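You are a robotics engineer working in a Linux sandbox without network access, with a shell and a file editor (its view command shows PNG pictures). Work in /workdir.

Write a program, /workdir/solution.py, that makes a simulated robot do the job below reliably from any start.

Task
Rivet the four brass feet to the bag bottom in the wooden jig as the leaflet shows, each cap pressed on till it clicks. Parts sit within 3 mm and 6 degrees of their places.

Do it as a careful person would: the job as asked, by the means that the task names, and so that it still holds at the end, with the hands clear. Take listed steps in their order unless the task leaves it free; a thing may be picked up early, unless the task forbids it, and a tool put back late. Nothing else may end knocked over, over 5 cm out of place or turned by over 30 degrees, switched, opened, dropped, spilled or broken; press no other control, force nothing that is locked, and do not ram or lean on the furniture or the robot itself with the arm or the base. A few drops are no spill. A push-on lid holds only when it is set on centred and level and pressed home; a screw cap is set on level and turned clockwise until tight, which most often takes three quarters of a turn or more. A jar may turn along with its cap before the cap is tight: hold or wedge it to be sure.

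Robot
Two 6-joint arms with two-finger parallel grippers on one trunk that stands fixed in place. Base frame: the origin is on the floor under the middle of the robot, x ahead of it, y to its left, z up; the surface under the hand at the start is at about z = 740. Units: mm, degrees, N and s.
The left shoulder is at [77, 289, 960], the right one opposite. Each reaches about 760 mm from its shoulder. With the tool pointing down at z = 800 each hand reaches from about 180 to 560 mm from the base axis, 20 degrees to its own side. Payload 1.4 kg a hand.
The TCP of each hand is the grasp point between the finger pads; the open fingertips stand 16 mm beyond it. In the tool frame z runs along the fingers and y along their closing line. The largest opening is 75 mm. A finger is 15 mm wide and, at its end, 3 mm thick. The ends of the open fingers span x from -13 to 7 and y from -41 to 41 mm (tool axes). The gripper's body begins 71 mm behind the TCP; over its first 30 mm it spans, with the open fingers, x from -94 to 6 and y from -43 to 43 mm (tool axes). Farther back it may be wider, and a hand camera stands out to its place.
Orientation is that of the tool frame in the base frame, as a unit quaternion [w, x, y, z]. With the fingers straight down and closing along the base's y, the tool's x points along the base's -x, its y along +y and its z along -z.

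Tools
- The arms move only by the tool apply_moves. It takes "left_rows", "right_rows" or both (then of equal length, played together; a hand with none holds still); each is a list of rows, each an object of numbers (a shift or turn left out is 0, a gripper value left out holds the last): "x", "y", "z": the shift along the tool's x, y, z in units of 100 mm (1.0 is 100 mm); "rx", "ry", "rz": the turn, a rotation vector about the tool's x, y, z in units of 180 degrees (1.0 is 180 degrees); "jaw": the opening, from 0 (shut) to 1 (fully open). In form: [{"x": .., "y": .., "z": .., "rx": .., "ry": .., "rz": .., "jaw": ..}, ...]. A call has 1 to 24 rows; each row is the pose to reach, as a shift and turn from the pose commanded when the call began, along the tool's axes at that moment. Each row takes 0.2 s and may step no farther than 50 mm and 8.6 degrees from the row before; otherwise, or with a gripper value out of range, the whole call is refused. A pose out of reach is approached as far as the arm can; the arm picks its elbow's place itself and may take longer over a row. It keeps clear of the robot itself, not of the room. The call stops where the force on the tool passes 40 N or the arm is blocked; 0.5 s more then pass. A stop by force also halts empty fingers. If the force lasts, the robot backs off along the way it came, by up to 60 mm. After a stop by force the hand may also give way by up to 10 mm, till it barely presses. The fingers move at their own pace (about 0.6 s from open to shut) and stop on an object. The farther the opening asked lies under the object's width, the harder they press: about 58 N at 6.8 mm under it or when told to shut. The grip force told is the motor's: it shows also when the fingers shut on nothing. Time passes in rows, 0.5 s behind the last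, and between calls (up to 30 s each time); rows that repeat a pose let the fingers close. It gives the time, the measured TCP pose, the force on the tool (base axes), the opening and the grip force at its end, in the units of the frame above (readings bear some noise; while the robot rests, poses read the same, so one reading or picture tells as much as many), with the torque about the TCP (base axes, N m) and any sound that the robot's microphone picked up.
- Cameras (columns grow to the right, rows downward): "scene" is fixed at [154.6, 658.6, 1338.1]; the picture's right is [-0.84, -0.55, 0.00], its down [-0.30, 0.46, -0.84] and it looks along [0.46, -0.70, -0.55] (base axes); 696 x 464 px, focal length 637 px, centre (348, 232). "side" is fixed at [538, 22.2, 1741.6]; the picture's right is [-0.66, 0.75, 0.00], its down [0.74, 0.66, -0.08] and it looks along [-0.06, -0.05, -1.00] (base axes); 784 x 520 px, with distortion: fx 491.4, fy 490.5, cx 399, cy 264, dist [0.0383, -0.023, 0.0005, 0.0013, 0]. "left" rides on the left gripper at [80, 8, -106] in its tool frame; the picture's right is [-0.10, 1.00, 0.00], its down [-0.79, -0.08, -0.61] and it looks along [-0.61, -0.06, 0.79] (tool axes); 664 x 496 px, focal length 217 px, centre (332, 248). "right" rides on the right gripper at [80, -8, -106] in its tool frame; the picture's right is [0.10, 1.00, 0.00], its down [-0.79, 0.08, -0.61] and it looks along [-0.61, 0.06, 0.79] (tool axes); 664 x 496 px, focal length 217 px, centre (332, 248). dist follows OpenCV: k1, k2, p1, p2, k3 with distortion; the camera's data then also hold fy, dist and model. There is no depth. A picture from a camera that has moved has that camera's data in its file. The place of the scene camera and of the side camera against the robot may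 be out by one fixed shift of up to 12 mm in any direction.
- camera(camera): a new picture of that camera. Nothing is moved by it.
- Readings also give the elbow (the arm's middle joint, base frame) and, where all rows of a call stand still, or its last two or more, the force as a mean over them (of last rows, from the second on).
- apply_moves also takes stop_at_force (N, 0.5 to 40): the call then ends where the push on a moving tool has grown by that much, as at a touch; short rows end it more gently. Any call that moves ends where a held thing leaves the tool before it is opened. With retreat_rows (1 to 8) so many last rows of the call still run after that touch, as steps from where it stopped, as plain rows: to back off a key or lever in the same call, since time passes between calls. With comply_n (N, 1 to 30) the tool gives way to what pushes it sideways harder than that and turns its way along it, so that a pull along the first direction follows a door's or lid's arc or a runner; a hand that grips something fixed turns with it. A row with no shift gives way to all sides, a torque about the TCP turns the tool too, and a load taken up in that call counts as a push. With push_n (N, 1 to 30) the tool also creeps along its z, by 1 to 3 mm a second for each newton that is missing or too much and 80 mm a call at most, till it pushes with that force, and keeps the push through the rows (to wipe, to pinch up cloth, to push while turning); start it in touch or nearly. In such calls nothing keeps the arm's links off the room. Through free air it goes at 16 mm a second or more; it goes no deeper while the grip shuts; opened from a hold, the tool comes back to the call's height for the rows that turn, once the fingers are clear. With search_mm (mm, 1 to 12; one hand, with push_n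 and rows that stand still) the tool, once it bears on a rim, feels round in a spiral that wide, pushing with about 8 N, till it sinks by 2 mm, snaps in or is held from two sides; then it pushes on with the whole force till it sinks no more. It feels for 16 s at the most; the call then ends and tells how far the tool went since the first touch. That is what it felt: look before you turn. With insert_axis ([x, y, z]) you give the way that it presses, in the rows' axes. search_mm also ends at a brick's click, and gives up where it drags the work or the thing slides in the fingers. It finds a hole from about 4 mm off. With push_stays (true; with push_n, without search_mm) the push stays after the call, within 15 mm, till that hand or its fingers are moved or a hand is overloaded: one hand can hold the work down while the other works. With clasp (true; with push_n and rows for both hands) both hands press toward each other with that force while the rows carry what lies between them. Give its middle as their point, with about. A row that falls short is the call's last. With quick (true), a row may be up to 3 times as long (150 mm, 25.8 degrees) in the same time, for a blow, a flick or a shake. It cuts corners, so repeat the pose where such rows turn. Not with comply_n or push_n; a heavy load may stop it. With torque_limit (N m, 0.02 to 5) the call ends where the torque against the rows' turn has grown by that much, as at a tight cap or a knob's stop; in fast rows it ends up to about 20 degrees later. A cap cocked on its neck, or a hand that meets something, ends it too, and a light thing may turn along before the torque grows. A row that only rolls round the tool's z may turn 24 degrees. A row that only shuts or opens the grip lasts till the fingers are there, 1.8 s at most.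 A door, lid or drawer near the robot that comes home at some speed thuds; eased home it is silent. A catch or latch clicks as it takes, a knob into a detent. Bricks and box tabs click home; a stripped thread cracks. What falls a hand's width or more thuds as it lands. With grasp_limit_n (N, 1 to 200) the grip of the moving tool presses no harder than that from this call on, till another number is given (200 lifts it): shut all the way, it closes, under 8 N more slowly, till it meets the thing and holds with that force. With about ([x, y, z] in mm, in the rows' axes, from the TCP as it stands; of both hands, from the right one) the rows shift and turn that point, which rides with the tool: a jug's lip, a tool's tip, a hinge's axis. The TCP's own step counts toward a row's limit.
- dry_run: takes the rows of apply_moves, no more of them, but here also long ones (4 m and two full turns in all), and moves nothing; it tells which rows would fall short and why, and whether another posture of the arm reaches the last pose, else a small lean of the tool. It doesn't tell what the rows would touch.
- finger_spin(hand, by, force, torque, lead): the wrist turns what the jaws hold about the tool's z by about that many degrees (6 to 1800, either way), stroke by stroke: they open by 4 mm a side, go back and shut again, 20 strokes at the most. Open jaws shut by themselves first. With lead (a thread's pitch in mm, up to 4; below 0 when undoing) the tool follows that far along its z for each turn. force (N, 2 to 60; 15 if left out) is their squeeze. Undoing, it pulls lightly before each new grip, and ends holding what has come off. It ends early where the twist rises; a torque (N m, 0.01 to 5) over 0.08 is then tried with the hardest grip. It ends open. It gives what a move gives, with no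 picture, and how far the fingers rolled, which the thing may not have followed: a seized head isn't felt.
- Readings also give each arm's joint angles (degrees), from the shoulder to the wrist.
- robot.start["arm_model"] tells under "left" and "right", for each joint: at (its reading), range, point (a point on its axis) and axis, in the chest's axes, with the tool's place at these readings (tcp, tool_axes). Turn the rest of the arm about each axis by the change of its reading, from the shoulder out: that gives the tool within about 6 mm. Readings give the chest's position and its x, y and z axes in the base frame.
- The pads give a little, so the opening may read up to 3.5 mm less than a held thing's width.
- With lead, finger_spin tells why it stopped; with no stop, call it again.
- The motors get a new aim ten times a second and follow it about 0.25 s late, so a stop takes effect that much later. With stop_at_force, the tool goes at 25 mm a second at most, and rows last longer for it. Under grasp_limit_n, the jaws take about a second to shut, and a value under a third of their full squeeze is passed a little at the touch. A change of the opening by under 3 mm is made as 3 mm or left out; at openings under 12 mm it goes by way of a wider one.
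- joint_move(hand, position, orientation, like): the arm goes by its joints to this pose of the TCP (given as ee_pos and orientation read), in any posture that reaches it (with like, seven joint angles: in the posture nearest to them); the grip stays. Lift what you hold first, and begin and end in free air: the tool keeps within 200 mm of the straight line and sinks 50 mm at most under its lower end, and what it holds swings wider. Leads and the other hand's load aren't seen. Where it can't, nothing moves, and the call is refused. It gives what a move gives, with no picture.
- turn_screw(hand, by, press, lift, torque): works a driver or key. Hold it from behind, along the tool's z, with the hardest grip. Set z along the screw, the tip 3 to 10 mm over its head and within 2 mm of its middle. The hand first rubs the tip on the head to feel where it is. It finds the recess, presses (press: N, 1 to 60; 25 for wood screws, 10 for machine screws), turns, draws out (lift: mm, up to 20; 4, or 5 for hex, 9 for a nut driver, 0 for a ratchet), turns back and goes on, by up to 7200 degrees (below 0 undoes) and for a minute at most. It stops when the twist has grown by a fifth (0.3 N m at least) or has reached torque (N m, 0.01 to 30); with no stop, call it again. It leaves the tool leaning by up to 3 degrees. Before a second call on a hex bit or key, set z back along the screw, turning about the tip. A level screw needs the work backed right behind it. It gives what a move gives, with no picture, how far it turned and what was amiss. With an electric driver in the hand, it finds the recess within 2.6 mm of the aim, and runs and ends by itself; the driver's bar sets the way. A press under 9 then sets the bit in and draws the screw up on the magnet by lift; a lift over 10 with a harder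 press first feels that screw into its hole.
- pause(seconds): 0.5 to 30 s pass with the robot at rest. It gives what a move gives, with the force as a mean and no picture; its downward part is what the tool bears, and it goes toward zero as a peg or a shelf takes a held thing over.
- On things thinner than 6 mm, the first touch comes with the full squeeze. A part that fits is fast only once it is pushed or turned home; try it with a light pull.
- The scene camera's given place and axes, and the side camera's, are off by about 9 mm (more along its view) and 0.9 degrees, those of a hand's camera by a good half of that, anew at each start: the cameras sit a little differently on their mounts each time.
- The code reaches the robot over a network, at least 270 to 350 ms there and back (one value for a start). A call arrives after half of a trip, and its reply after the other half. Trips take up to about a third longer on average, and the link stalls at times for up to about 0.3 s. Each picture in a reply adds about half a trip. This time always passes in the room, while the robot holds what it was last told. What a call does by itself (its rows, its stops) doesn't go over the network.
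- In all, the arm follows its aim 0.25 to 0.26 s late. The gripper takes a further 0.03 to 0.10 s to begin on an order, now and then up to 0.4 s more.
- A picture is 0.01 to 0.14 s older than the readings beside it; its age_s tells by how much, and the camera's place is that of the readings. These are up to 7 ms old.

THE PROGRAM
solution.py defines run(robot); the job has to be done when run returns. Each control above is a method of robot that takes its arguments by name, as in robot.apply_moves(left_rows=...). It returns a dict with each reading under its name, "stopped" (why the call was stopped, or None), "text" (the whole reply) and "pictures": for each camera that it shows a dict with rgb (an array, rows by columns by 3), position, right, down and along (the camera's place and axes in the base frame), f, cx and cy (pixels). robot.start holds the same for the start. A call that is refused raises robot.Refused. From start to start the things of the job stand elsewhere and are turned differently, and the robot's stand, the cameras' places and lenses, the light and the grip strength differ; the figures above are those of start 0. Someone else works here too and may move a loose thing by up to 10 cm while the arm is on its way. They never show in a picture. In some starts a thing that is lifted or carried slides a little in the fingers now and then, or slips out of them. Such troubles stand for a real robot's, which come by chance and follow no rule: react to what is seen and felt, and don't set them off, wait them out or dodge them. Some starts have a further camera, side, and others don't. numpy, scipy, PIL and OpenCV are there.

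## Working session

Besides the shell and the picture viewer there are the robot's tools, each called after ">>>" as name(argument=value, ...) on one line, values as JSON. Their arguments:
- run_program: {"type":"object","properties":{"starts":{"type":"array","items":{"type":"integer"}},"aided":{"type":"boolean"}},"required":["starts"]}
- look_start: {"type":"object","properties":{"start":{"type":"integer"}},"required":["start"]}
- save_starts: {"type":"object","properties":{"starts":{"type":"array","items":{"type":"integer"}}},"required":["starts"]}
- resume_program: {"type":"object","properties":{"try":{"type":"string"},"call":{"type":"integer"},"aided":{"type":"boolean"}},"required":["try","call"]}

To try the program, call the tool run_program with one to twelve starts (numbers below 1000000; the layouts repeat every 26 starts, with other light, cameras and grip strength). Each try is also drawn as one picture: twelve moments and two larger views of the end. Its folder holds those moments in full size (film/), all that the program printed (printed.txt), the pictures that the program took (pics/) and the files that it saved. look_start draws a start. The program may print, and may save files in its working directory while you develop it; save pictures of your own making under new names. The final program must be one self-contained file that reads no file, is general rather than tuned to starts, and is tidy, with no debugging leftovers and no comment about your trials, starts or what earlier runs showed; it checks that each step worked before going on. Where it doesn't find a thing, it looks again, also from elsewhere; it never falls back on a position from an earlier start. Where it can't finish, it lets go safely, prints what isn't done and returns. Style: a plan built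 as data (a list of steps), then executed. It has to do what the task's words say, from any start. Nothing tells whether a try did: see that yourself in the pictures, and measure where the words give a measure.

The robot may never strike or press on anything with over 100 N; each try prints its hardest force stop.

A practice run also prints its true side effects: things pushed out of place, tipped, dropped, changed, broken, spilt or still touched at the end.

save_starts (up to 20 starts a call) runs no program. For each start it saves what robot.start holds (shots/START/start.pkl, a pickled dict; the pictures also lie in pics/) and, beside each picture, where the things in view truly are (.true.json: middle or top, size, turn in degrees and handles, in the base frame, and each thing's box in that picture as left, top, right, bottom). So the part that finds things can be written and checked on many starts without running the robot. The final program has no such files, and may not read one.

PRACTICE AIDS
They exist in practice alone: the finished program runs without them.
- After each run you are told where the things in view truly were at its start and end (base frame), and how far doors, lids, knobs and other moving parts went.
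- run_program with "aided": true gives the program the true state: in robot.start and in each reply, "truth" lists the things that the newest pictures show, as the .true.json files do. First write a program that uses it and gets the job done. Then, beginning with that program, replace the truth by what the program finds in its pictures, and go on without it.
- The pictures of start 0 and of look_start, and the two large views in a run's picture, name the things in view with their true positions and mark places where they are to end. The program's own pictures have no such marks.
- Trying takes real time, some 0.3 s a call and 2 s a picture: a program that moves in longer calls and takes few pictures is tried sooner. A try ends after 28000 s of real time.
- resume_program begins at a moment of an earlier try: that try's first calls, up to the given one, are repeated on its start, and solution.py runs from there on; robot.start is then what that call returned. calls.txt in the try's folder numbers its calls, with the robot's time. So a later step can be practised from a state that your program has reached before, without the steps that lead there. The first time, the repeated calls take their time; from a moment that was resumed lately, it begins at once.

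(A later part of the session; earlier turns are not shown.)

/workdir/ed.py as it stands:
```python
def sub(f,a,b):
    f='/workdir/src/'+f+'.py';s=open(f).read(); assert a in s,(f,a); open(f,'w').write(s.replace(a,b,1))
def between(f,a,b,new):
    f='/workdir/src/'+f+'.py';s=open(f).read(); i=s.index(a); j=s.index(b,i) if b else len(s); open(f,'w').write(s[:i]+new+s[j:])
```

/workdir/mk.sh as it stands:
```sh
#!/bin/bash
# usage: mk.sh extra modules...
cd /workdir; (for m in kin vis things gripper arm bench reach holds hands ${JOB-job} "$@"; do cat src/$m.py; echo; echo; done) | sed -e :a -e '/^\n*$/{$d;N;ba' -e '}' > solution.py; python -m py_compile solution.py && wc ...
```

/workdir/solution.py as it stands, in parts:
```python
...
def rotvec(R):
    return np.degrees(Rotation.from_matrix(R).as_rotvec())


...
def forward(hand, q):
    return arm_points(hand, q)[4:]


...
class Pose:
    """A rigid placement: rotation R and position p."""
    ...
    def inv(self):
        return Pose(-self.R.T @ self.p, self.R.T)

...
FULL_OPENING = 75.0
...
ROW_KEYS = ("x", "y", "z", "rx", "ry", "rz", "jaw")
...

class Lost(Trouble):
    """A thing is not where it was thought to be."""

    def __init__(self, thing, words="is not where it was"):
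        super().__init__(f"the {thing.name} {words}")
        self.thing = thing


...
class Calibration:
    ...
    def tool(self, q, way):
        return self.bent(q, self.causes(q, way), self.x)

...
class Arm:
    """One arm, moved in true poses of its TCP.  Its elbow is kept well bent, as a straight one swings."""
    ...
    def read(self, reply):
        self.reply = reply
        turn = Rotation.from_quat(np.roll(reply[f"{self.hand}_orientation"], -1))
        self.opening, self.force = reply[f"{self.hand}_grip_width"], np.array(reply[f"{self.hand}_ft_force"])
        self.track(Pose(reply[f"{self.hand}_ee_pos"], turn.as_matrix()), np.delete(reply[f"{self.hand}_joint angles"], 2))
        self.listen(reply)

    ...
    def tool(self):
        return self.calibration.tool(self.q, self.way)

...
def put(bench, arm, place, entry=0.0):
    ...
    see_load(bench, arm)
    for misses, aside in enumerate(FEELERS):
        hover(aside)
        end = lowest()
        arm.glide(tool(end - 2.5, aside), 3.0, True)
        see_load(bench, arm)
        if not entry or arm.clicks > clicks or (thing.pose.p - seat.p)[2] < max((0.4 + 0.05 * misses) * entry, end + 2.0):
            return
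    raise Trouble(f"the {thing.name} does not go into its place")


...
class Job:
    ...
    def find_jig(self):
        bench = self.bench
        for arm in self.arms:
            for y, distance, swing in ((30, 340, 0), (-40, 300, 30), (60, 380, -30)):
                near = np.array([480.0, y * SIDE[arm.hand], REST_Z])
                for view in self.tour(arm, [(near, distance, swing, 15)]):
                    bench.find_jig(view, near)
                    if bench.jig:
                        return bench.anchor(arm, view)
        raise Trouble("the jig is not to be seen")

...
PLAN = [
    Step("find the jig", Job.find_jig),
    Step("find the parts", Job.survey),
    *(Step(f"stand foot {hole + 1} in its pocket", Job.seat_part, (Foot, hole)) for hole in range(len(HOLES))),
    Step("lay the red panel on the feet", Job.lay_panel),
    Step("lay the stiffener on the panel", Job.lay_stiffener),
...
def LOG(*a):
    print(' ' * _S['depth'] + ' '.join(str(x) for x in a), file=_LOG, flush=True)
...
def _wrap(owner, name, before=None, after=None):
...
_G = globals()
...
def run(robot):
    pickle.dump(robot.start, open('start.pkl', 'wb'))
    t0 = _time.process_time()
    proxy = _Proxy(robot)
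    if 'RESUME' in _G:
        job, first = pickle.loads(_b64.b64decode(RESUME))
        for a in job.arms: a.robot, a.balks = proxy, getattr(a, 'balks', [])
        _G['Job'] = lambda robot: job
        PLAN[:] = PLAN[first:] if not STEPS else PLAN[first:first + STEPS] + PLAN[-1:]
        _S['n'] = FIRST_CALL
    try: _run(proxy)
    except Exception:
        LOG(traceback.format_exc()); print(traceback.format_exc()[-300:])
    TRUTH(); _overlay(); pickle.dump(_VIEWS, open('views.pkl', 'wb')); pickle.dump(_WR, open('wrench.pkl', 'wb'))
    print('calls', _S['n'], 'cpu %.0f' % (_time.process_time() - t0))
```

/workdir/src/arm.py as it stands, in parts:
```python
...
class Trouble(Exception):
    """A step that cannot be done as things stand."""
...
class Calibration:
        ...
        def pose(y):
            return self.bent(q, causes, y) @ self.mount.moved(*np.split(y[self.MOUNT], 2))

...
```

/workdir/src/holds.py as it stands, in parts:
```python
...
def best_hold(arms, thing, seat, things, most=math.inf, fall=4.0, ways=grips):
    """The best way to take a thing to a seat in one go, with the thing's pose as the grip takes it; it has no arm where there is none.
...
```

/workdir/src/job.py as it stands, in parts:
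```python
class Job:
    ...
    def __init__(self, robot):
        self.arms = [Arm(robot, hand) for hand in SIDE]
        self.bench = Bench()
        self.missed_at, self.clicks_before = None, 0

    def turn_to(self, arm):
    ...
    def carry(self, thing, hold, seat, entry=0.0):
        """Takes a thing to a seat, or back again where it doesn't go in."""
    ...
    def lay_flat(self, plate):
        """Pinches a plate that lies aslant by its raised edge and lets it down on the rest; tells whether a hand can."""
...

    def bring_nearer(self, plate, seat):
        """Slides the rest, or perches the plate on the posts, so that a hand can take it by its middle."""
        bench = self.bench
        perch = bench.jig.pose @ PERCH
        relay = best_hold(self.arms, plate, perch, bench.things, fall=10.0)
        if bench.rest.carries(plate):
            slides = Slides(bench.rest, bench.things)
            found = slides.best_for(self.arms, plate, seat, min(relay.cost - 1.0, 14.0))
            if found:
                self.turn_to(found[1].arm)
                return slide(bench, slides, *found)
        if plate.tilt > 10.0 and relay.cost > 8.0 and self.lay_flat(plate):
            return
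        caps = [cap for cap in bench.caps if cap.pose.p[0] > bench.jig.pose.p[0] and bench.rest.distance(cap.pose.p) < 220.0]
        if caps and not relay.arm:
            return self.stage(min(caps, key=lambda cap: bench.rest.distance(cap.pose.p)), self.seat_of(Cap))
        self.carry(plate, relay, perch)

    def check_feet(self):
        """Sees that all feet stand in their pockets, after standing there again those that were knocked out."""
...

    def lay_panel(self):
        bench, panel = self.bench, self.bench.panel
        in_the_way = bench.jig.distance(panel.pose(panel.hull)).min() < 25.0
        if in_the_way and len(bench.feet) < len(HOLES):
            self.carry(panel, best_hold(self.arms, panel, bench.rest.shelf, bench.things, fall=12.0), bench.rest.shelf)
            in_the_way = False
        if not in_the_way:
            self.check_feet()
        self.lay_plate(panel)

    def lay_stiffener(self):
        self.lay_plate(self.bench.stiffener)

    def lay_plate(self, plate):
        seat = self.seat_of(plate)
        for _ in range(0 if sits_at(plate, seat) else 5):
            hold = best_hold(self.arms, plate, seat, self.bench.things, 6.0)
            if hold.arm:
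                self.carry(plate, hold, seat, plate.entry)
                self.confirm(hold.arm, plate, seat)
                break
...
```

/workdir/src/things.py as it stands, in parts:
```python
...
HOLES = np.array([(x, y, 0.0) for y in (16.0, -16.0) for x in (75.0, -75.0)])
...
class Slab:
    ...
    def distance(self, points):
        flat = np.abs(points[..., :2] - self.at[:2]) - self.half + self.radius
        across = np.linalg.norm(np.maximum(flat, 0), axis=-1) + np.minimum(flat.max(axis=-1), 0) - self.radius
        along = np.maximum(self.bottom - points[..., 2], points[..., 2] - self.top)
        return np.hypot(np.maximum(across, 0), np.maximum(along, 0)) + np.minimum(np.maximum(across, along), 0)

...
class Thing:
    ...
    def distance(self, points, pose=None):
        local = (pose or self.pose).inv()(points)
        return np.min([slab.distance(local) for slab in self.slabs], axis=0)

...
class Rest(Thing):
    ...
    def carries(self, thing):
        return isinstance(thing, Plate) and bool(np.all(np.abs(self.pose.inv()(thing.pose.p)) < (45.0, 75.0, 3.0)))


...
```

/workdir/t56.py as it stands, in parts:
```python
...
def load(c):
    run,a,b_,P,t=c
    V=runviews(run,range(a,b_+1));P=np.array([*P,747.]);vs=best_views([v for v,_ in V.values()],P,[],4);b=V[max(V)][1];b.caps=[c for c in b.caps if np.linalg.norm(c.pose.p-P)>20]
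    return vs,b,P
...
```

```bash
cd /workdir; for s in 170 175 163; do echo "=== $s"; grep -n -B9 -A2 "^ RECOVER" runs/049_start$s/log.txt | grep -v "cam \[" | cut -c1-200; done
```

```text
=== 170
524-  push #310 t611 F[-0. -1. 23.] w0.0 g15 [526.01  52.23 794.08]
525- confirm
527-  look #314 anchored
529-  look #316 anchored
530-    fit cap [533.3  51.  772.5] d[ 1.27  0.27  1.27  0.1   0.65 -0.  ] share 0.93 n108
531-    fit cap [533.4  50.9 772.5] d[ 1.37  0.27  1.34  0.04  0.14 -0.  ] share 0.92 n107
532- CONFIRMED cap [1.27 0.27 1.27] tilt 0.7
533: RECOVER #316 Trouble('the cap did not click')
534-  CALL #318 t625 F[ 0. -0.  0.] w0.0 g16 {'position': [525.5, 32.2, 871.4]} [] [526.1, 32.2, 874.3]
535-  CALL #319 t626 F[-1.  1. -1.] w23.9 g0 {'position': [263.4, -414.9, 924.5]} [] [263.2, -414.3, 924.2]
=== 175
76-  look #37 anchored
77-    fit foot [292.2 140.6 740. ] d[ 0.3  0.2 -0.   0.  -0.  -0. ] share 0.72 n43
78-  glide #38 t86 F[-2. -3.  0.] w25.9 g0 to [291.5 139.4 788.8] err [-1.12 -0.53 -0.14 -0.09 -0.17 -0.02]
79-  look #39 
80-    fit foot [293.5 141.6 740. ] d[ 1.24  1.01 -0.    0.   -0.   -0.  ] share 0.82 n51
81-  glide #40 t88 F[ 2.  2. -0.] w25.9 g0 to [292.8 140.4 774.8] err [-1.37 -0.02  0.97 -0.09 -0.18 -0.01]
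82-  glide #41 t89 F[-1.  1.  0.] w25.9 g0 to [292.8 140.4 774.8] err [ 0.36 -0.29 -0.88 -0.09  0.24  0.  ]
83-  CALL #42 t91 F[1. 2. 1.] w16.6 g27 {'grasp_limit_n': 30.0} [] [302.2, 133.5, 772.7]
84-  !! take Lost('the foot is not between the fingers')
85: RECOVER #42 Lost('the foot is not between the fingers')
86-  CALL #46 t96 F[-1. -0. -1.] w74.9 g0 {'position': [328.7, 426.9, 931.3]} [] [327.8, 426.8, 931.4]
87-  CALL #47 t98 F[ 0.  0. -0.] w20.9 g0 {'position': [302.6, 133.3, 822.6]} [] [301.8, 132.7, 822.2]
--
101-  look #59 anchored
102-    fit foot [293.  141.4 740. ] d[-1.43  1.44  0.    0.    0.   -0.  ] share 0.82 n44
103-  glide #60 t150 F[-1.  0. -0.] w25.6 g0 to [292.6 140.  788.8] err [ 0.37 -0.07  0.85  0.1  -0.01  0.05]
104-  look #61 
105-    fit foot [293.5 141.9 740. ] d[ 0.46  0.43  0.    0.   -0.    0.  ] share 0.84 n51
106-  glide #62 t152 F[-1.  0.  1.] w25.6 g0 to [293.1 140.5 774.8] err [ 0.92  0.96  1.48  0.27 -0.04  0.13]
107-  glide #63 t153 F[-4. -4.  1.] w25.6 g0 to [293.1 140.5 774.8] err [-0.19 -0.85 -1.39 -0.18  0.21 -0.19]
108-  CALL #64 t155 F[-3. -5.  0.] w16.6 g27 {'grasp_limit_n': 30.0} [] [302.1, 132.0, 772.8]
109-  !! take Lost('the foot is not between the fingers')
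110: RECOVER #64 Lost('the foot is not between the fingers')
111-  CALL #68 t161 F[-0.  0.  0.] w74.9 g0 {'position': [329.0, 426.6, 928.6]} [] [329.2, 426.6, 928.6]
112-  CALL #69 t162 F[1. 4. 0.] w20.5 g0 {'position': [303.2, 131.5, 822.2]} [] [302.7, 132.2, 822.7]
--
228-    load at [572.9 191.  760.8] tilt 0.2 grip [11.22  0.02 37.21]
229-  glide #140 t306 F[ 0. -1. -0.] w4.7 g33 to [569.5 191.2 785.4] err [ 0.36 -0.21  0.26  0.09  0.02  0.04]
231-  look #141 anchored
232-    load at [572.1 190.8 746.8] tilt 0.2 grip [11.22  0.02 37.21]
233-  glide #142 t308 F[-1.  0.  2.] w4.7 g33 to [569.5 191.2 775.9] err [-0.29 -0.06  2.38  0.08 -0.    0.05]
235-  look #143 anchored
236-    load at [571.3 190.9 739.4] tilt 0.2 grip [11.22  0.02 37.21]
237: RECOVER #145 Trouble("the foot can't be brought to its place as it is held")
238-  CALL #147 t315 F[ 0. -1.  1.] w20.9 g0 {'position': [585.5, 171.5, 832.3]} [] [585.2, 171.2, 832.5]
239-  CALL #148 t316 F[-1.  1. -0.] w20.9 g0 {'position': [271.8, -421.1, 930.3]} [] [271.3, -420.7, 930.2]
=== 163
157-    fit foot [532.6 238.9 740. ] d[ 0.16  0.74 -0.   -0.   -0.    0.  ] share 0.90 n50
158-  glide #84 t163 F[ 1. -0.  0.] w25.7 g0 to [528.8 238.9 789.2] err [-0.03 -0.66  0.46 -0.04 -0.12 -0.18]
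159-  look #85 
160-    fit foot [533.3 241.7 740. ] d[0.7 2.8 0.  0.  0.  0. ] share 0.00 n54
161-  glide #86 t165 F[ 0.  1. -0.] w25.7 g0 to [528.8 238.9 834.2] err [ 0.12  0.14 -0.03  0.04  0.02  0.05]
163-  look #87 anchored
164-    fit foot [532.6 236.1 740. ] d[ 0.  -2.8  0.   0.   0.   0. ] share 0.00 n50
165-  !! take Lost('the foot is not where it was')
166: RECOVER #87 Lost('the foot is not where it was')
167-  CALL #89 t168 F[-0. -1. -0.] w25.7 g0 {'position': [497.6, 263.3, 863.4]} [] [497.0, 262.9, 862.4]
168-  CALL #90 t169 F[-0. -1. -0.] w20.6 g0 {'position': [285.7, -410.2, 931.3]} [] [285.0, -409.6, 931.5]
--
328-    fit stiffener [593.5 140.5 753.9] d[ 0.32 -0.24  0.    0.    0.    0.06] share 0.69 n169
329- glide #189 t371 F[-0. -0. -0.] w49.4 g11 to [592.5 141.4 793. ] err [-0.73  0.72 -0.85  0.11  0.24 -0.04]
331- look #190 anchored
332-   load at [593.3 141.  775.2] tilt 0.9 grip [ 1.74  0.02 17.27]
333- PUT stiffener at [483.4 -45.2 767.2]
334-  CALL #191 t374 F[-4.  2.  0.] w32.4 g0 {} ['stopped in row 7 (left hand): the held thing left the tool; the commanded pose is now the measured one'] [507.3, 30.4, 823.1]
335-  !! play Lost('the stiffener is not between the fingers')
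336-  !! put Lost('the stiffener is not between the fingers')
337: RECOVER #191 Lost('the stiffener is not between the fingers')
338-  CALL #195 t380 F[-1.  1. -0.] w59.5 g0 {'position': [507.5, 30.0, 878.7]} [] [507.3, 30.5, 878.5]
339-  CALL #196 t381 F[-0.  0.  0.] w68.4 g0 {'position': [288.4, -409.4, 929.8]} [] [288.1, -409.1, 929.6]
```

```bash
cd /workdir; cat mo.py; cat res.sh; sed -n 232,291p src/arm.py
```

```text
import sys,cv2,numpy as np
from common import mont,lab
# usage: mo.py run ncol scale box(x0,y0,x1,y1 in 2x px | all) n1 n2 ...
run,nc,sc,box=sys.argv[1],int(sys.argv[2]),float(sys.argv[3]),sys.argv[4]
ims=[]
for n in sys.argv[5:]:
    r=run
    if ':' in n: r,n=n.split(':');r=run.split('_')[0]+'_start'+r
    im=cv2.imread(f'/workdir/runs/{r}/o_{int(n):03d}.jpg')
    if box!='all': b=list(map(int,box.split(',')));im=im[b[1]:b[3],b[0]:b[2]]
    ims.append(lab(cv2.resize(im,None,fx=sc,fy=sc,interpolation=cv2.INTER_AREA if sc<1 else cv2.INTER_CUBIC),n))
cv2.imwrite('/workdir/v/m.png',mont(ims,nc))
#!/bin/bash
# usage: res.sh run call [steps] [extra modules] -> solution.py that resumes from that state
cd /workdir; python - "$@" <<'Q'
import sys,base64
open('src/resume.py','w').write('RESUME = %r\nFIRST_CALL = %s\nSTEPS = %s\n'%(base64.b64encode(open(f'runs/{sys.argv[1]}/state_{sys.argv[2]}.pkl','rb').read()).decode(),sys.argv[2],(sys.argv[3:]or[0])[0]))
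Q
./mk.sh devlog resume "${@:4}"
        way = self.way if way is None else np.clip(self.way + (way - self.q) / 0.25, -1.0, 1.0)
        line = [self.calibration.joints(here.moved(*np.split(offset * k / count, 2)), way) for k in range(1, count + 1)]
        if any(q is None for q in line):
            raise Trouble(f"the {self.hand} arm does not reach")
        self.follow(line, 1.5 * pace, touching)

    def miss(self, goal):
        """How far the TCP is from a pose; height counts for less."""
        return np.linalg.norm((self.tool.p - goal.p) * (1.0, 1.0, 0.5))

    def settle(self, goal, tolerance, tries=4, touching=False):
        """Nudges the TCP till it is within a tolerance of the pose."""
        for _ in range(tries):
            if self.miss(goal) > tolerance:
                self.glide(goal, 5.0, touching)

    def set_jaw(self, opening):
        self.jaw = opening
        self.play([self.q - self.droop] * 3)

    def grasp(self, squeeze):
        """Shuts the fingers and waits till they bear."""
        self.jaw, standing = 0.0, [self.q - self.droop] * 3
        for _ in range(3):
            self.play(standing, grasp_limit_n=squeeze)
            if self.reply[f"{self.hand}_grip_force"] > 0.5 * squeeze:
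                break

    def press(self, point, forces):
        """Presses a point of the tool straight down with each force in turn till a click is heard, then eases off.

        The joints are springs, so each is aimed ahead by what it gives under the force."""
        start, clicks = self.q - self.droop, self.clicks
        heights = [Pose(*forward(self.hand, self.q + change))(point)[2] for change in np.vstack([np.zeros(6), 0.01 * np.eye(6)])]
        levers = np.degrees(heights[0] - np.array(heights[1:])) / 10.0
        for force in forces:
            if self.play(self.between(self.aimed_joints, start + np.degrees(force * levers / self.STIFFNESS), 6.0)) or self.clicks > clicks:
                break
        self.play(self.between(self.aimed_joints, start, 12.0))

    def lower_to_touch(self):
        line = [self.calibration.joints(self.tool.moved(-UP * depth)) for depth in np.arange(5.0, 120.0, 5.0)]
        self.play([q for q in line if q is not None] or [self.q], stop_at_force=5.0)

    def regain_aim(self):
        """After a stop the aim is known only roughly; this sets it anew, in free air.  The other arm then needs the same."""
        self.aim = self.reading
        self.read(self.robot.joint_move(hand=self.hand, position=self.reply[f"{self.hand}_ee_pos"], like=self.reply[f"{self.hand}_joint angles"],
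                                        orientation=self.reply[f"{self.hand}_orientation"]))

    def photograph(self):
        """A picture from the hand, with the camera where it is expected."""
        reply = self.robot.camera(camera=self.hand)
        self.listen(reply)
        view = View(reply["pictures"][self.hand])
        self.track(view.given @ self.given_mount.inv(), self.q)
        view.hidden = view.outline_mask(gripper_solids(self.opening), 2, self.calibration.camera_in_tool)
        view.posture = (self.q, self.way)
        view.pose = self.calibration.eye(*view.posture)
        return view.balance()
```

```bash
cd /workdir; sed -n '72,140p;196,232p' runs/049_start175/log.txt | grep -v "cam \[" | cut -c1-190; sed -n '/class Part/,/class Scen/p' src/things.py | head -90
```

```text
== stand foot 1 in its pocket #35
 standing [([535.0, 127.0, 740.0], 0), ([570.0, 191.0, 740.0], 0), ([611.0, 241.0, 740.0], 0), ([292.0, 140.0, 740.0], 0)]
 TAKE right foot at [292. 140. 740.] cost 1.9 lean10 roll-0 yaw60 grip [ 4.6  0.  34.6] q [60. 64. 52. 55. 89.  6.]
  look #37 anchored
    fit foot [292.2 140.6 740. ] d[ 0.3  0.2 -0.   0.  -0.  -0. ] share 0.72 n43
  glide #38 t86 F[-2. -3.  0.] w25.9 g0 to [291.5 139.4 788.8] err [-1.12 -0.53 -0.14 -0.09 -0.17 -0.02]
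  look #39 
    fit foot [293.5 141.6 740. ] d[ 1.24  1.01 -0.    0.   -0.   -0.  ] share 0.82 n51
  glide #40 t88 F[ 2.  2. -0.] w25.9 g0 to [292.8 140.4 774.8] err [-1.37 -0.02  0.97 -0.09 -0.18 -0.01]
  glide #41 t89 F[-1.  1.  0.] w25.9 g0 to [292.8 140.4 774.8] err [ 0.36 -0.29 -0.88 -0.09  0.24  0.  ]
  CALL #42 t91 F[1. 2. 1.] w16.6 g27 {'grasp_limit_n': 30.0} [] [302.2, 133.5, 772.7]
  !! take Lost('the foot is not between the fingers')
 RECOVER #42 Lost('the foot is not between the fingers')
  CALL #46 t96 F[-1. -0. -1.] w74.9 g0 {'position': [328.7, 426.9, 931.3]} [] [327.8, 426.8, 931.4]
  CALL #47 t98 F[ 0.  0. -0.] w20.9 g0 {'position': [302.6, 133.3, 822.6]} [] [301.8, 132.7, 822.2]
 TRUTH []
 look #50 anchored
 look #52 anchored
 look #54 anchored
 look #56 anchored
 stray (array([294.4, 140. , 740. ]), array([-0., -0.,  1.]), 0)
 standing [([535.0, 127.0, 740.0], 0), ([570.0, 191.0, 740.0], 0), ([611.0, 241.0, 740.0], 0), ([294.0, 140.0, 740.0], 0)]
 TAKE right foot at [294. 140. 740.] cost 2.0 lean10 roll-0 yaw75 grip [ 4.6  0.  34.6] q [60. 65. 52. 56. 86. -8.]
  look #59 anchored
    fit foot [293.  141.4 740. ] d[-1.43  1.44  0.    0.    0.   -0.  ] share 0.82 n44
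  glide #60 t150 F[-1.  0. -0.] w25.6 g0 to [292.6 140.  788.8] err [ 0.37 -0.07  0.85  0.1  -0.01  0.05]
  look #61 
    fit foot [293.5 141.9 740. ] d[ 0.46  0.43  0.    0.   -0.    0.  ] share 0.84 n51
  glide #62 t152 F[-1.  0.  1.] w25.6 g0 to [293.1 140.5 774.8] err [ 0.92  0.96  1.48  0.27 -0.04  0.13]
  glide #63 t153 F[-4. -4.  1.] w25.6 g0 to [293.1 140.5 774.8] err [-0.19 -0.85 -1.39 -0.18  0.21 -0.19]
  CALL #64 t155 F[-3. -5.  0.] w16.6 g27 {'grasp_limit_n': 30.0} [] [302.1, 132.0, 772.8]
  !! take Lost('the foot is not between the fingers')
 RECOVER #64 Lost('the foot is not between the fingers')
  CALL #68 t161 F[-0.  0.  0.] w74.9 g0 {'position': [329.0, 426.6, 928.6]} [] [329.2, 426.6, 928.6]
  CALL #69 t162 F[1. 4. 0.] w20.5 g0 {'position': [303.2, 131.5, 822.2]} [] [302.7, 132.2, 822.7]
 TRUTH []
 look #72 anchored
 look #74 anchored
 look #76 anchored
 look #78 anchored
 stray (array([294. , 139.6, 740. ]), array([0., 0., 1.]), 0)
 standing [([535.0, 127.0, 740.0], 0), ([570.0, 191.0, 740.0], 0), ([611.0, 241.0, 740.0], 0), ([294.0, 140.0, 740.0], 0)]
 TAKE right foot at [294. 140. 740.] cost 2.0 lean10 roll-0 yaw45 grip [ 4.6  0.  34.6] q [59. 65. 52. 56. 91. 20.]
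  look #81 anchored
    fit foot [293.8 140.  740. ] d[-0.19  0.41 -0.    0.   -0.   -0.  ] share 0.70 n43
  glide #82 t216 F[0. 1. 0.] w25.6 g0 to [292.8 139.  788.8] err [-0.32  0.5  -0.17  0.03 -0.11  0.11]
  look #83 
    fit foot [293.9 141.4 740. ] d[ 0.1   1.38 -0.    0.   -0.    0.  ] share 0.86 n51
  glide #84 t218 F[-2. -3.  0.] w25.6 g0 to [292.9 140.4 774.8] err [-1.33 -0.2   0.59 -0.17  0.04  0.21]
  glide #85 t219 F[ 2.  3. -2.] w25.6 g0 to [292.9 140.4 774.8] err [ 0.06  1.14 -0.97  0.03 -0.12  0.12]
  CALL #86 t221 F[2. 4. 1.] w4.7 g51 {'grasp_limit_n': 30.0} [] [303.9, 135.6, 775.8]
  look #87 anchored
    fit foot [293.3 141.8 738.9] d[ 0.34  0.37  0.13 -0.   -0.01  0.01] share 0.77 n39
 glide #88 t223 F[-1.  0. -1.] w4.7 g34 to [293.5 142.  796.7] err [ 0.   -1.27 -4.18 -0.42  0.19  0.03]
 look #89 anchored
   load at [292.8 140.3 756.2] tilt 0.9 grip [ 6.58  0.02 35.25]
    load at [472.7  65.8 749.7] tilt 0.3 grip [ 4.54 -0.01 33.87]
 confirm
  look #126 anchored
  look #128 anchored
    fit foot [471.7  66.5 750.4] d[-0.55  0.46  0.25  0.39  0.05  0.  ] share 0.92 n53
    fit foot [471.7  66.5 750.4] d[-0.55  0.46  0.25  0.39  0.05  0.  ] share 0.92 n53
 CONFIRMED foot [-0.55  0.46  0.25] tilt 0.4
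== stand foot 3 in its pocket #128
 standing [([472.0, 66.0, 750.0], 0), ([570.0, 191.0, 740.0], 0), ([611.0, 241.0, 740.0], 0), ([483.0, -84.0, 750.0], 0)]
 TAKE left foot at [570. 191. 740.] cost 2.9 lean20 roll0 yaw-15 grip [ 8.4  0.  34.4] q [14. 64. 54. 44. 90. -1.]
  look #130 anchored
    fit foot [570.3 191.  740. ] d[ 0.3  -0.15 -0.   -0.   -0.    0.  ] share 0.78 n50
  glide #131 t295 F[ 0.  0. -0.] w25.6 g0 to [566.6 192.  789.2] err [-1.17  0.09 -0.44  0.2   0.21 -0.03]
  look #132 
    fit foot [570.8 190.2 740. ] d[ 0.51 -0.8  -0.    0.   -0.   -0.  ] share 0.81 n54
  glide #133 t297 F[ 2. -0. -0.] w25.6 g0 to [567.1 191.2 775.2] err [ 0.16 -0.02 -0.48  0.09  0.22 -0.03]
  CALL #134 t298 F[ 3. -1.  1.] w4.7 g50 {'grasp_limit_n': 30.0} [] [581.0, 171.0, 775.4]
  look #135 anchored
    fit foot [571.6 190.7 739.6] d[ 0.67 -0.15  0.3  -0.01  0.    0.02] share 0.78 n41
 glide #136 t301 F[-0.  0.  0.] w4.7 g33 to [569.5 191.2 800.4] err [ 0.38  0.15 -1.09 -0.01  0.33 -0.02]
 look #137 anchored
   load at [571.7 190.8 760.3] tilt 0.4 grip [11.22  0.02 37.21]
 PUT foot at [450.9 -85.8 750.2]
  !! put Trouble("the foot can't be brought to its place as it is held")
 PUT foot at [571.6 190.7 739.6]
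  look #139 anchored
    load at [572.9 191.  760.8] tilt 0.2 grip [11.22  0.02 37.21]
  glide #140 t306 F[ 0. -1. -0.] w4.7 g33 to [569.5 191.2 785.4] err [ 0.36 -0.21  0.26  0.09  0.02  0.04]
  look #141 anchored
    load at [572.1 190.8 746.8] tilt 0.2 grip [11.22  0.02 37.21]
class Part(Thing):
    """A small round part.  Where it stands, the fingertips reach down to pinch_height; where it lies, they take it at a waist.

    Each waist is a height on its axis and the leans against that axis at which the fingers fit there."""
    turns = range(-180, 180, 15)

    def stances(self):
        """The ways it can come to rest on a level top whose middle is the origin."""
        turns = [rot(UP, yaw) @ rot([0, 1, 0], tilt) for tilt in self.resting_tilts for yaw in range(0, 360 if tilt % 180 else 1, 30)]
        return [Pose(-R[:, 2] * (1.0, 1.0, 0.0) * self.slabs[0].top / 2 - UP * (self.hull @ R[2]).min() * (R[2, 2] < 0.9), R) for R in turns]

    def tumbles(self, pose):
        """A pose with its axis pointing every way from the middle of its body."""
        middle = Pose(UP * self.slabs[0].top / 2)
        turns = [rot(UP, yaw) @ rot([0, 1, 0], tilt) for tilt in range(0, self.resting_tilts[-1] + 1, 18)
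                 for yaw in np.linspace(0.0, 360.0, 1 + int(18 * math.sin(math.radians(tilt))), endpoint=False)]
        return [Pose(pose(middle.p), R) @ middle.inv() for R in turns]

    @property
    def upright(self):
        return self.tilt < 16.0


class Foot(Part):
    """Its origin is the middle of its sole."""
    name, shoulder, height = "foot", 14.0, 29.0
    crosswise, endwise, squeeze, seat_height, entry = Jaws(26.0, 6.0, 21.0), Jaws(42.0, height, 38.0), 30.0, -5.8, 5.8
    pinch_height, resting_tilts, aslant_doubt = 18.0, (0, 90), 0.06
    waists, bodywise = ((8.5, range(-175, 180, 5)), (22.5, range(0, 91, 5))), Jaws(32.0, 18.0, 28.0)
    slabs = (disc(9.0, 0.0, shoulder), disc(3.0, shoulder, height))
    sole, shaft = disc(8.6, 1.2, shoulder), disc(2.9, shoulder, height - 2.0)
    tip, tip_radius = UP * (height - 2.7), 2.7

    def jaws(self, grip):
        return self.bodywise if not is_endwise(grip) and grip.inv()(PAD_MIDDLE)[2] < self.shoulder else super().jaws(grip)

    def edges(self, eye, up):
        body, post = self.slabs
        sight = unit(eye)
        rays = sight * np.arange(1.5, 30.0, 2.0)[:, None]
        sole, rim = self.sole.silhouette(eye, BRASS), body.silhouette(eye, BRASS)
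        edges = sole[sole.points[:, 2] < 5.0] + rim[rim.points[:, 2] > 5.0] + body.flanks(eye, BRASS)
        if eye[2] > self.shoulder:
            edges = edges + level_edges(body.outline + UP * self.shoulder, -body.out, ANY)[body.facing(eye) > 0.3]
        out = ring(1.0, 12)[0] @ np.linalg.svd(sight[None])[2][::-1]
        stem = self.shaft.flanks(eye, BRASS) + Edges(self.tip + self.tip_radius * out, np.cross(sight, out), -out, BRASS)[out[:, 2] > 0.1]
        return (edges[post.distance(edges.points[:, None] + np.vstack([rays, -rays])).min(axis=1) > 0.7]
                + stem[body.distance(stem.points[:, None] + np.vstack([rays, -rays])).min(axis=1) > 0.7])

    def skin(self, eye):
        return ring(5.0, 8, UP * self.shoulder * 0.7)[0]

    @staticmethod
    def has_colour(colours):
        return colours[..., 1] - colours[..., 2] > 0.3 * colours[..., 1]


class Cap(Part):
    """Its origin is the middle of its mouth."""
    name, height = "cap", 12.0
    crosswise, endwise, squeeze, seat_height, entry = Jaws(30.0, 16.0, 24.0), Jaws(25.0, height, 21.0), 40.0, 15.2, 8.0
    pinch_height, resting_tilts, aslant_doubt = 2.5, (0, 90, 122, 180), 0.13
    waists = ((5.5, range(-175, 180, 5)),)
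    slabs = (disc(7.9, 0.2, 9.5), disc(6.0, 9.5, height + 0.1))

    def gleam(self, eye, up):
        """The edges of the band in which the wall mirrors the ceiling when the cap lies on its side."""
        body, crown = self.slabs
        middle = unit(unit(up * (1.0, 1.0, 0.0)) + unit(eye * (1.0, 1.0, 0.0)))
        out = np.array([rot(UP, angle) @ middle for angle in range(-36, 37, 9)])
        ends = [(body.radius, 0.0, UP), (body.radius, body.top + 0.2, -UP), (crown.radius, crown.top, -UP)]
        arcs = [Edges(radius * out + UP * z, np.cross(UP, out), inward, BRIGHT) for radius, z, inward in ends]
        sides = [Edges(body.radius * side + np.outer(np.arange(1.0, 9.1, 1.0), UP), UP, middle - side, BRIGHT) for side in out[[0, -1]]]
        return sum(arcs + sides[1:], sides[0])

    def edges(self, eye, up):
        body, crown = self.slabs
        facing = body.facing(eye)
        edges = body.flanks(eye, ANY) + level_edges(body.outline + UP * body.top, -body.out, ANY)[facing > -0.25]
        edges = edges + level_edges(body.outline + UP * body.bottom, -body.out, ANY)[(facing > 0.3) | (eye[2] < 0.0)]
        if eye[2] > self.height:
            edges = edges + level_edges(crown.outline + UP * crown.top, -crown.out, ANY)
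        elif eye[2] < 0.0:
            edges = edges + level_edges(*ring(3.2, 10), ANY)
        return edges if abs(up[2]) > 0.25 else edges[edges.points @ up > 1.0] + self.gleam(eye, up)

    def skin(self, eye):
        return ring(4.8, 8, UP * self.height * (eye[2] > self.height / 2))[0]

    @staticmethod
```

```bash
cd /workdir; sed -n '/^class Rest/,/^class Part/p' src/things.py | head -40; python - <<'E'
from ed import *
sub('job','''        self.missed_at, self.clicks_before = None, 0
''','''        self.missed_at, self.clicks_before, self.feet_in_doubt = None, 0, False
''')
between('job','    def lay_panel(self):','    def lay_stiffener','''    def lay_panel(self):
        """Lays the panel on the feet.  Where it has fallen over them and they may have been knocked, it goes back to the rest first."""
        bench, panel = self.bench, self.bench.panel

        def hides_feet():
            return not bench.rest.carries(panel) and bench.jig.distance(panel.pose(panel.hull)).min() < 25.0

        if hides_feet() and (self.feet_in_doubt or len(bench.feet) < len(HOLES)):
            self.shelve(panel)
            if hides_feet():
                raise Trouble("the red panel still lies over the feet")
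        if not hides_feet():
            self.check_feet()
        try:
            self.lay_plate(panel)
        except Trouble as trouble:
            self.feet_in_doubt = not isinstance(trouble, Lost)
            raise

''')
sub('job','''    def bring_nearer(self''','''    def shelve(self, plate):
        """Lays a plate back on the rest."""
        hold = best_hold(self.arms, plate, self.bench.rest.shelf, self.bench.things, fall=12.0)
        if not (plate.tilt > 10.0 and hold.cost > 8.0 and self.lay_flat(plate)):
            self.carry(plate, hold, self.bench.rest.shelf)

    def bring_nearer(self''')
E
sed -n '/def lay_panel/,/def lay_stiffener/p' src/job.py; cat ed.py
```

```text
class Rest(Thing):
    """The two rails and the bar that carry the plates; its origin is the middle of its top."""
    name, width, height = "rest", 10.0, 0.0
    crosswise, squeeze, turns = Jaws(28.0, width, 24.0), 40.0, (0.0,)
    slabs = (Slab(width, 150.0, 1.0, -14.0, 0.0, x=-45.0), Slab(width, 150.0, 1.0, -14.0, 0.0, x=45.0), Slab(90.0, 10.0, 1.0, -14.0, -8.0))

    home = None

    def edges(self, eye, up):
        left, right = (level_edges(rail.outline, -rail.out, PALE_WOOD) for rail in self.slabs[:2])
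        return left + right

    @property
    def shelf(self):
        """The place for a plate at its near end."""
        return self.pose @ Pose((0.0, -45.0, 0.0))

    def carries(self, thing):
        return isinstance(thing, Plate) and bool(np.all(np.abs(self.pose.inv()(thing.pose.p)) < (45.0, 75.0, 3.0)))


class Part(Thing):
    def lay_panel(self):
        """Lays the panel on the feet.  Where it has fallen over them and they may have been knocked, it goes back to the rest first."""
        bench, panel = self.bench, self.bench.panel

        def hides_feet():
            return not bench.rest.carries(panel) and bench.jig.distance(panel.pose(panel.hull)).min() < 25.0

        if hides_feet() and (self.feet_in_doubt or len(bench.feet) < len(HOLES)):
            self.shelve(panel)
            if hides_feet():
                raise Trouble("the red panel still lies over the feet")
        if not hides_feet():
            self.check_feet()
        try:
            self.lay_plate(panel)
        except Trouble as trouble:
            self.feet_in_doubt = not isinstance(trouble, Lost)
            raise

    def lay_stiffener(self):
def sub(f,a,b):
    f='/workdir/src/'+f+'.py';s=open(f).read(); assert a in s,(f,a); open(f,'w').write(s.replace(a,b,1))
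def between(f,a,b,new):
    f='/workdir/src/'+f+'.py';s=open(f).read(); i=s.index(a); j=s.index(b,i) if b else len(s); open(f,'w').write(s[:i]+new+s[j:])
```

```bash
cd /workdir; python - <<'E'
from ed import *
sub('job','self.missed_at, self.clicks_before, self.feet_in_doubt = None, 0, False','self.missed_at, self.clicks_before, self.last_trouble = None, 0, None')
sub('job','(self.feet_in_doubt or len','(isinstance(self.last_trouble, Jammed) or len')
sub('job','''        try:
            self.lay_plate(panel)
        except Trouble as trouble:
            self.feet_in_doubt = not isinstance(trouble, Lost)
            raise
''','''        self.lay_plate(panel)
''')
sub('job','''        bench = self.bench
        lost = [trouble''','''        bench, self.last_trouble = self.bench, trouble
        lost = [trouble''')
sub('arm','''class Lost(Trouble):''','''class Jammed(Trouble):
    """A thing does not go into its place."""


class Lost(Trouble):''')
sub('hands','raise Trouble(f"the {thing.name} does not go into','raise Jammed(f"the {thing.name} does not go into')
sub('devlog',"        _G['Job'] = lambda","        job.last_trouble = getattr(job, 'last_trouble', None)\n        _G['Job'] = lambda")
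E
cat > src/inject.py <<'E'
# dev only: lets go of each plate once, at a random point of its carry, and leaves the caps out
_INJ = dict(done=set(), armed=False, rng=None)
_put0, _play0 = put, Arm.play
def put(bench, arm, place, entry=0.0):
    _INJ['armed'] = isinstance(arm.load, Plate) and arm.load.name not in _INJ['done']
    try: return _put0(bench, arm, place, entry)
    finally: _INJ['armed'] = False
def _inject_play(self, path, **options):
    if not _INJ['armed']:
        return _play0(self, path, **options)
    _INJ['armed'] = False; _INJ['done'].add(self.load.name)
    rng = np.random.default_rng(int(self.robot.start['pictures']['left']['rgb'].sum()) + len(_INJ['done']))
    path = path[:22]; k = int(rng.integers(1, len(path) - 1)); cut = path[:k + 3]
    poses = [Pose(*forward(self.hand, q)) for q in cut]
    rows = [dict(zip(ROW_KEYS, map(float, [*s.p / 100, *rotvec(s.R) / 180, 1.0 if i >= k else 0.0]))) for i, s in enumerate(self.aim.inv() @ p for p in poses)]
    self.read(self.robot.apply_moves(**{f"{self.hand}_rows": rows})); self.aim = poses[-1]; self.jaw = FULL_OPENING
    LOG('INJECT', self.load.name, k, 'of', len(path), self.tool.p)
    raise Lost(self.load, 'INJECTED')
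Arm.play = _inject_play
PLAN[:] = [s for s in PLAN if 'cap' not in s.goal]
_wrap(Job, 'look_for', None, lambda r, j, t: 'FOUND %s %s yaw %.0f tilt %.0f (jig %s) feet %d' % (t.name, t.pose.p.round(), t.pose.yaw, t.tilt, j.bench.jig.pose.p.round(), len(j.bench.feet)))
E
./res.sh 049_start165 160 0; grep -c "" solution.py
```

```text
2390 solution.py
2390
```

>>> resume_program(try="049_start165", call=160, aided=true)

```text
start 165: the program ran to its end; ended at 1454 s after 531 calls; force stops 0; side effects: none; picture: runs/050_start165/film.png
truly, at the start (base frame, mm): red bottom panel middle [559.0, 197.0, 755.0], turned -90.0 degrees; bottom stiffener middle [646.0, 197.0, 756.0], turned -90.0 degrees; brass bag foot middle [328.0, 119.0, 754.0], turned 102.0 degrees; brass bag foot middle [391.0, 345.0, 754.0], turned -28.0 degrees; brass bag foot middle [455.0, 233.0, 754.0], turned 103.0 degrees; brass bag foot middle [373.0, 163.0, 754.0], turned 18.0 degrees; rivet cap middle [506.0, -228.0, 746.0], turned -96.0 degrees; rivet cap middle [402.0, 33.0, 746.0], turned -77.0 degrees; rivet cap middle [655.0, -44.0, 746.0], turned 158.0 degrees; rivet cap middle [361.0, 51.0, 746.0], turned -139.0 degrees; panel rest middle [604.0, 197.0, 747.0], turned -90.0 degrees; black cord lock plunger middle [460.0, 437.0, 763.0], turned -90.0 degrees; teal cord lock plunger middle [520.0, 437.0, 763.0], turned -90.0 degrees; cord lock spring middle [460.0, 493.0, 755.0], turned -90.0 degrees
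truly, at the end (base frame, mm): red bottom panel middle [459.0, 80.0, 765.0], turned -90.0 degrees; bottom stiffener middle [459.0, 79.0, 769.0], turned -90.0 degrees; brass bag foot middle [475.0, 4.0, 764.0], turned 102.0 degrees; brass bag foot middle [443.0, 5.0, 764.0], turned 4.0 degrees; rivet cap middle [443.0, 5.0, 777.0], turned -79.0 degrees; rivet cap middle [476.0, 155.0, 778.0], turned -90.0 degrees; rivet cap middle [444.0, 155.0, 778.0], turned -154.0 degrees; rivet cap middle [476.0, 4.0, 778.0], turned -124.0 degrees; black cord lock plunger middle [460.0, 437.0, 763.0], turned -90.0 degrees; panel rest middle [603.0, 200.0, 747.0], turned -90.0 degrees; teal cord lock plunger middle [520.0, 437.0, 763.0], turned -90.0 degrees; spring block middle [520.0, 465.0, 746.0], turned -90.0 degrees; red cord lock plunger middle [580.0, 437.0, 763.0], turned -90.0 degrees; cord lock spring middle [520.0, 493.0, 755.0], turned -90.0 degrees
lay the red panel on the feet: the foot is not between the fingers
lay the red panel on the feet: the foot does not sit in its place
lay the red panel on the feet: the foot is not where it was
All four feet are riveted.
calls 691 cpu 304
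```

```bash
cd /workdir; grep -v "cam \[\|look #\|glide\|  fit \|load at" runs/050_start165/log.txt | sed -n '1,/== lay the stiff/p' | cut -c1-330 | sed 's/rivet cap[^)]*)//g' | head -90
```

```text
== lay the red panel on the feet #160
 TAKE left red panel at [501. 126. 755.] cost 5.1 lean-7 roll-43 yaw88 grip [-3.4 -0.9 35. ] q [ 18.  35. 135. -35.  94. 107.]
  CALL #169 t308 F[-0.  0. -2.] w2.2 g36 {'grasp_limit_n': 15.0} [] [487.3, 127.3, 788.7]
 PUT red panel at [556.2 196.5 766.2]
 stray None
 stray (array([478.5, 150.7, 757.3]), array([-0.84, -0.03,  0.54]), 58)
 TAKE left foot at [478. 151. 757.] cost 1.7 lean51 roll19 yaw-36 grip [ 1.   0.  35.5] q [ 31.  34. 139. -47. 115.  -3.]
  CALL #242 t520 F[ 0. -2. -0.] w5.1 g49 {'grasp_limit_n': 30.0} [] [452.4, 151.7, 775.5]
 PUT foot at [380. 100. 740.]
 stray (array([407.5, 213.5, 749. ]), array([ 0.49,  0.87, -0.  ]), 90)
 TAKE left foot at [407. 214. 749.] cost 2.1 lean-35 roll0 yaw61 grip [ 8.   0.  17.9] q [-7. 63. 75. 65. 63. 49.]
  CALL #268 t584 F[ 1.  1. -0.] w16.6 g28 {'grasp_limit_n': 30.0} [] [423.6, 235.6, 759.6]
 PUT foot at [380.  100.  742.3]
 stray (array([356. , 117.1, 749. ]), array([ 0.83, -0.56, -0.  ]), 90)
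 TAKE left foot at [356. 117. 749.] cost 4.1 lean-25 roll-0 yaw-34 grip [ 8.7  0.  16.6] q [32. 68. 58. 78. 91. -2.]
  CALL #297 t653 F[ 1. -1.  1.] w16.6 g29 {'grasp_limit_n': 30.0} [] [365.5, 115.7, 759.8]
 PUT foot at [380.  100.  743.8]
 stray (array([391. ,  94.1, 749. ]), array([ 0.87, -0.49, -0.  ]), 90)
 TAKE right foot at [391.  94. 749.] cost 10.2 lean34 roll-15 yaw161 grip [-6.   0.  17.9] q [  42.   62.   63.   50.   54. -108.]
  CALL #329 t732 F[-1. -2.  0.] w16.6 g29 {'grasp_limit_n': 30.0} [] [400.2, 102.0, 763.0]
 PUT foot at [380.  100.  744.5]
  !! play Lost('the foot is not between the fingers')
  !! put Lost('the foot is not between the fingers')
 !! standing Lost('the foot is not between the fingers')
 RECOVER #337 Lost('the foot is not between the fingers')
  CALL #341 t750 F[0. 1. 0.] w27.6 g0 {'position': [316.3, 443.5, 930.4]} [] [317.1, 443.6, 930.6]
  CALL #342 t751 F[-1. -1. -0.] w20.6 g0 {'position': [369.4, 120.7, 827.8]} [] [369.1, 120.6, 827.6]
 TRUTH [('tom panel', [560.0, 196.0, 755.0], -90.0, 0), ('stiffener', [648.0, 197.0, 756.0], -89.0, 0), (' bag foot', [476.0, 6.0, 764.0], 105.0, 0), (' bag foot', [374.0, 111.0, 756.0], -82.0, 16), (' bag foot', [394.0, 106.0, 763.0], 147.0, 32), (' bag foot', [444.0, 5.0, 764.0], 4.0, 0), ('rivet cap', [506.0, -228.0, 746.0], 
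 stray (array([358.3, 105.8, 740. ]), array([-0.,  0.,  1.]), 0)
 standing [([440.0, 149.0, 750.0], 0), ([479.0, 1.0, 750.0], 0), ([447.0, -1.0, 750.0], 0), ([358.0, 106.0, 740.0], 0)]
 standing [([440.0, 149.0, 750.0], 0), ([479.0, 1.0, 750.0], 0), ([447.0, -1.0, 750.0], 0), ([358.0, 106.0, 740.0], 0)]
 TAKE left foot at [358. 106. 740.] cost 1.6 lean5 roll-0 yaw-30 grip [ 2.8  0.  34.4] q [ 32.  36. 106.  33.  89.   1.]
  CALL #358 t799 F[-0.  0. -0.] w4.6 g50 {'grasp_limit_n': 30.0} [] [357.8, 112.6, 774.0]
 PUT foot at [472.3 150.7 750.2]
 confirm
 CONFIRMED foot [-0.4   0.16  0.  ] tilt 0.3
 standing [([440.0, 149.0, 750.0], 0), ([479.0, 1.0, 750.0], 0), ([447.0, -1.0, 750.0], 0), ([472.0, 151.0, 750.0], 0)]
 standing [([440.0, 149.0, 750.0], 0), ([479.0, 1.0, 750.0], 0), ([447.0, -1.0, 750.0], 0), ([472.0, 151.0, 750.0], 0)]
 RECOVER #382 Lost('the foot does not sit in its place')
  CALL #384 t842 F[-0. -0.  0.] w20.7 g0 {'position': [461.6, 128.1, 845.2]} [] [461.3, 128.4, 844.9]
  CALL #385 t843 F[-0. -1. -0.] w20.6 g0 {'position': [274.3, -419.9, 926.7]} [] [273.9, -419.4, 927.0]
 TRUTH [('tom panel', [560.0, 196.0, 755.0], -90.0, 0), ('stiffener', [648.0, 197.0, 756.0], -89.0, 0), (' bag foot', [476.0, 6.0, 764.0], 105.0, 0), (' bag foot', [476.0, 155.0, 764.0], -64.0, 0), (' bag foot', [397.0, 103.0, 749.0], 68.0, 90), (' bag foot', [444.0, 5.0, 764.0], 4.0, 0), ('rivet cap', [506.0, -228.0, 746.0], -9
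 stray (array([382.4, 100.1, 749. ]), array([ 0.94, -0.34,  0.  ]), 90)
 TAKE left foot at [382. 100. 749.] cost 36.2 lean10 roll0 yaw-20 grip [ 9.4  0.  11.5] q [ 30.  39. 103.  27.  90.  10.]
  CALL #399 t894 F[-0. -0. -1.] w16.6 g29 {'grasp_limit_n': 30.0} [] [388.5, 101.7, 762.3]
 PUT foot at [320.  80. 749.]
 stray (array([319.2,  79.4, 749. ]), array([ 0.72, -0.69, -0.  ]), 90)
 TAKE right foot at [319.  79. 749.] cost 3.5 lean45 roll0 yaw136 grip [-5.  0. 19.] q [ 45.  55.  79.  43.  46. -86.]
  CALL #426 t961 F[ 0. -0. -0.] w16.6 g29 {'grasp_limit_n': 30.0} [] [326.8, 88.3, 759.8]
 PUT foot at [380.  100.  743.1]
 stray (array([377.5, 101.2, 740. ]), array([-0.,  0.,  1.]), 0)
 standing [([479.0, 1.0, 750.0], 0), ([447.0, -1.0, 750.0], 0), ([472.0, 151.0, 750.0], 0), ([378.0, 101.0, 740.0], 0)]
 standing [([479.0, 1.0, 750.0], 0), ([447.0, -1.0, 750.0], 0), ([472.0, 151.0, 750.0], 0), ([378.0, 101.0, 740.0], 0)]
 standing [([479.0, 1.0, 750.0], 0), ([447.0, -1.0, 750.0], 0), ([472.0, 151.0, 750.0], 0), ([378.0, 101.0, 740.0], 0)]
 standing [([479.0, 1.0, 750.0], 0), ([447.0, -1.0, 750.0], 0), ([472.0, 151.0, 750.0], 0), ([378.0, 101.0, 740.0], 0)]
 TAKE left foot at [378. 101. 740.] cost 1.6 lean5 roll-0 yaw-30 grip [ 2.8  0.  34.4] q [ 31.  39. 100.  35.  89.   1.]
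  !! take Lost('the foot is not where it was')
 RECOVER #451 Lost('the foot is not where it was')
  CALL #453 t1030 F[-0.  0.  0.] w27.6 g0 {'position': [380.9, 89.3, 852.5]} [] [380.7, 89.6, 852.0]
  CALL #454 t1031 F[-2. -0. -1.] w27.6 g0 {'position': [276.8, -421.9, 929.6]} [] [276.6, -421.4, 929.5]
 TRUTH [('tom panel', [560.0, 196.0, 755.0], -90.0, 0), ('stiffener', [648.0, 197.0, 756.0], -89.0, 0), (' bag foot', [476.0, 6.0, 764.0], 105.0, 0), (' bag foot', [476.0, 155.0, 764.0], -64.0, 0), (' bag foot', [376.0, 172.0, 754.0], 151.0, 0), (' bag foot', [444.0, 5.0, 764.0], 4.0, 0), ('rivet cap', [506.0, -228.0, 746.0], -9
 stray (array([372.6, 163.2, 740. ]), array([-0.,  0.,  1.]), 0)
 standing [([479.0, 1.0, 750.0], 0), ([447.0, -1.0, 750.0], 0), ([472.0, 151.0, 750.0], 0), ([373.0, 163.0, 740.0], 0)]
 standing [([479.0, 1.0, 750.0], 0), ([447.0, -1.0, 750.0], 0), ([472.0, 151.0, 750.0], 0), ([373.0, 163.0, 740.0], 0)]
 standing [([479.0, 1.0, 750.0], 0), ([447.0, -1.0, 750.0], 0), ([472.0, 151.0, 750.0], 0), ([373.0, 163.0, 740.0], 0)]
 standing [([479.0, 1.0, 750.0], 0), ([447.0, -1.0, 750.0], 0), ([472.0, 151.0, 750.0], 0), ([373.0, 163.0, 740.0], 0)]
 TAKE left foot at [373. 163. 740.] cost 1.5 lean5 roll0 yaw-15 grip [ 2.8  0.  34.4] q [ 21.  34. 109.  32.  90.   6.]
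  CALL #468 t1073 F[ 0. -1. -0.] w5.2 g41 {'grasp_limit_n': 30.0} [] [375.1, 169.4, 774.3]
 PUT foot at [440.4 149.3 750.2]
 confirm
 CONFIRMED foot [-0.    0.15 -0.1 ] tilt 0.3
 TAKE left red panel at [554. 196. 755.] cost 2.1 lean-0 roll3 yaw-87 grip [ 1.   0.1 13. ] q [ 17.  66.  52.  59.  91. -71.]
  CALL #499 t1124 F[ 4. -2.  1.] w57.4 g14 {'grasp_limit_n': 15.0} [] [556.7, 197.6, 767.2]
 PUT red panel at [459.8  75.1 764.3]
 confirm
 CONFIRMED red panel [-0.94 -0.42  0.67] tilt 1.2
== lay the stiffener on the panel #515
```

```bash
cd /workdir; ./mk.sh devlog inject
```

```text
2408 solution.py
```

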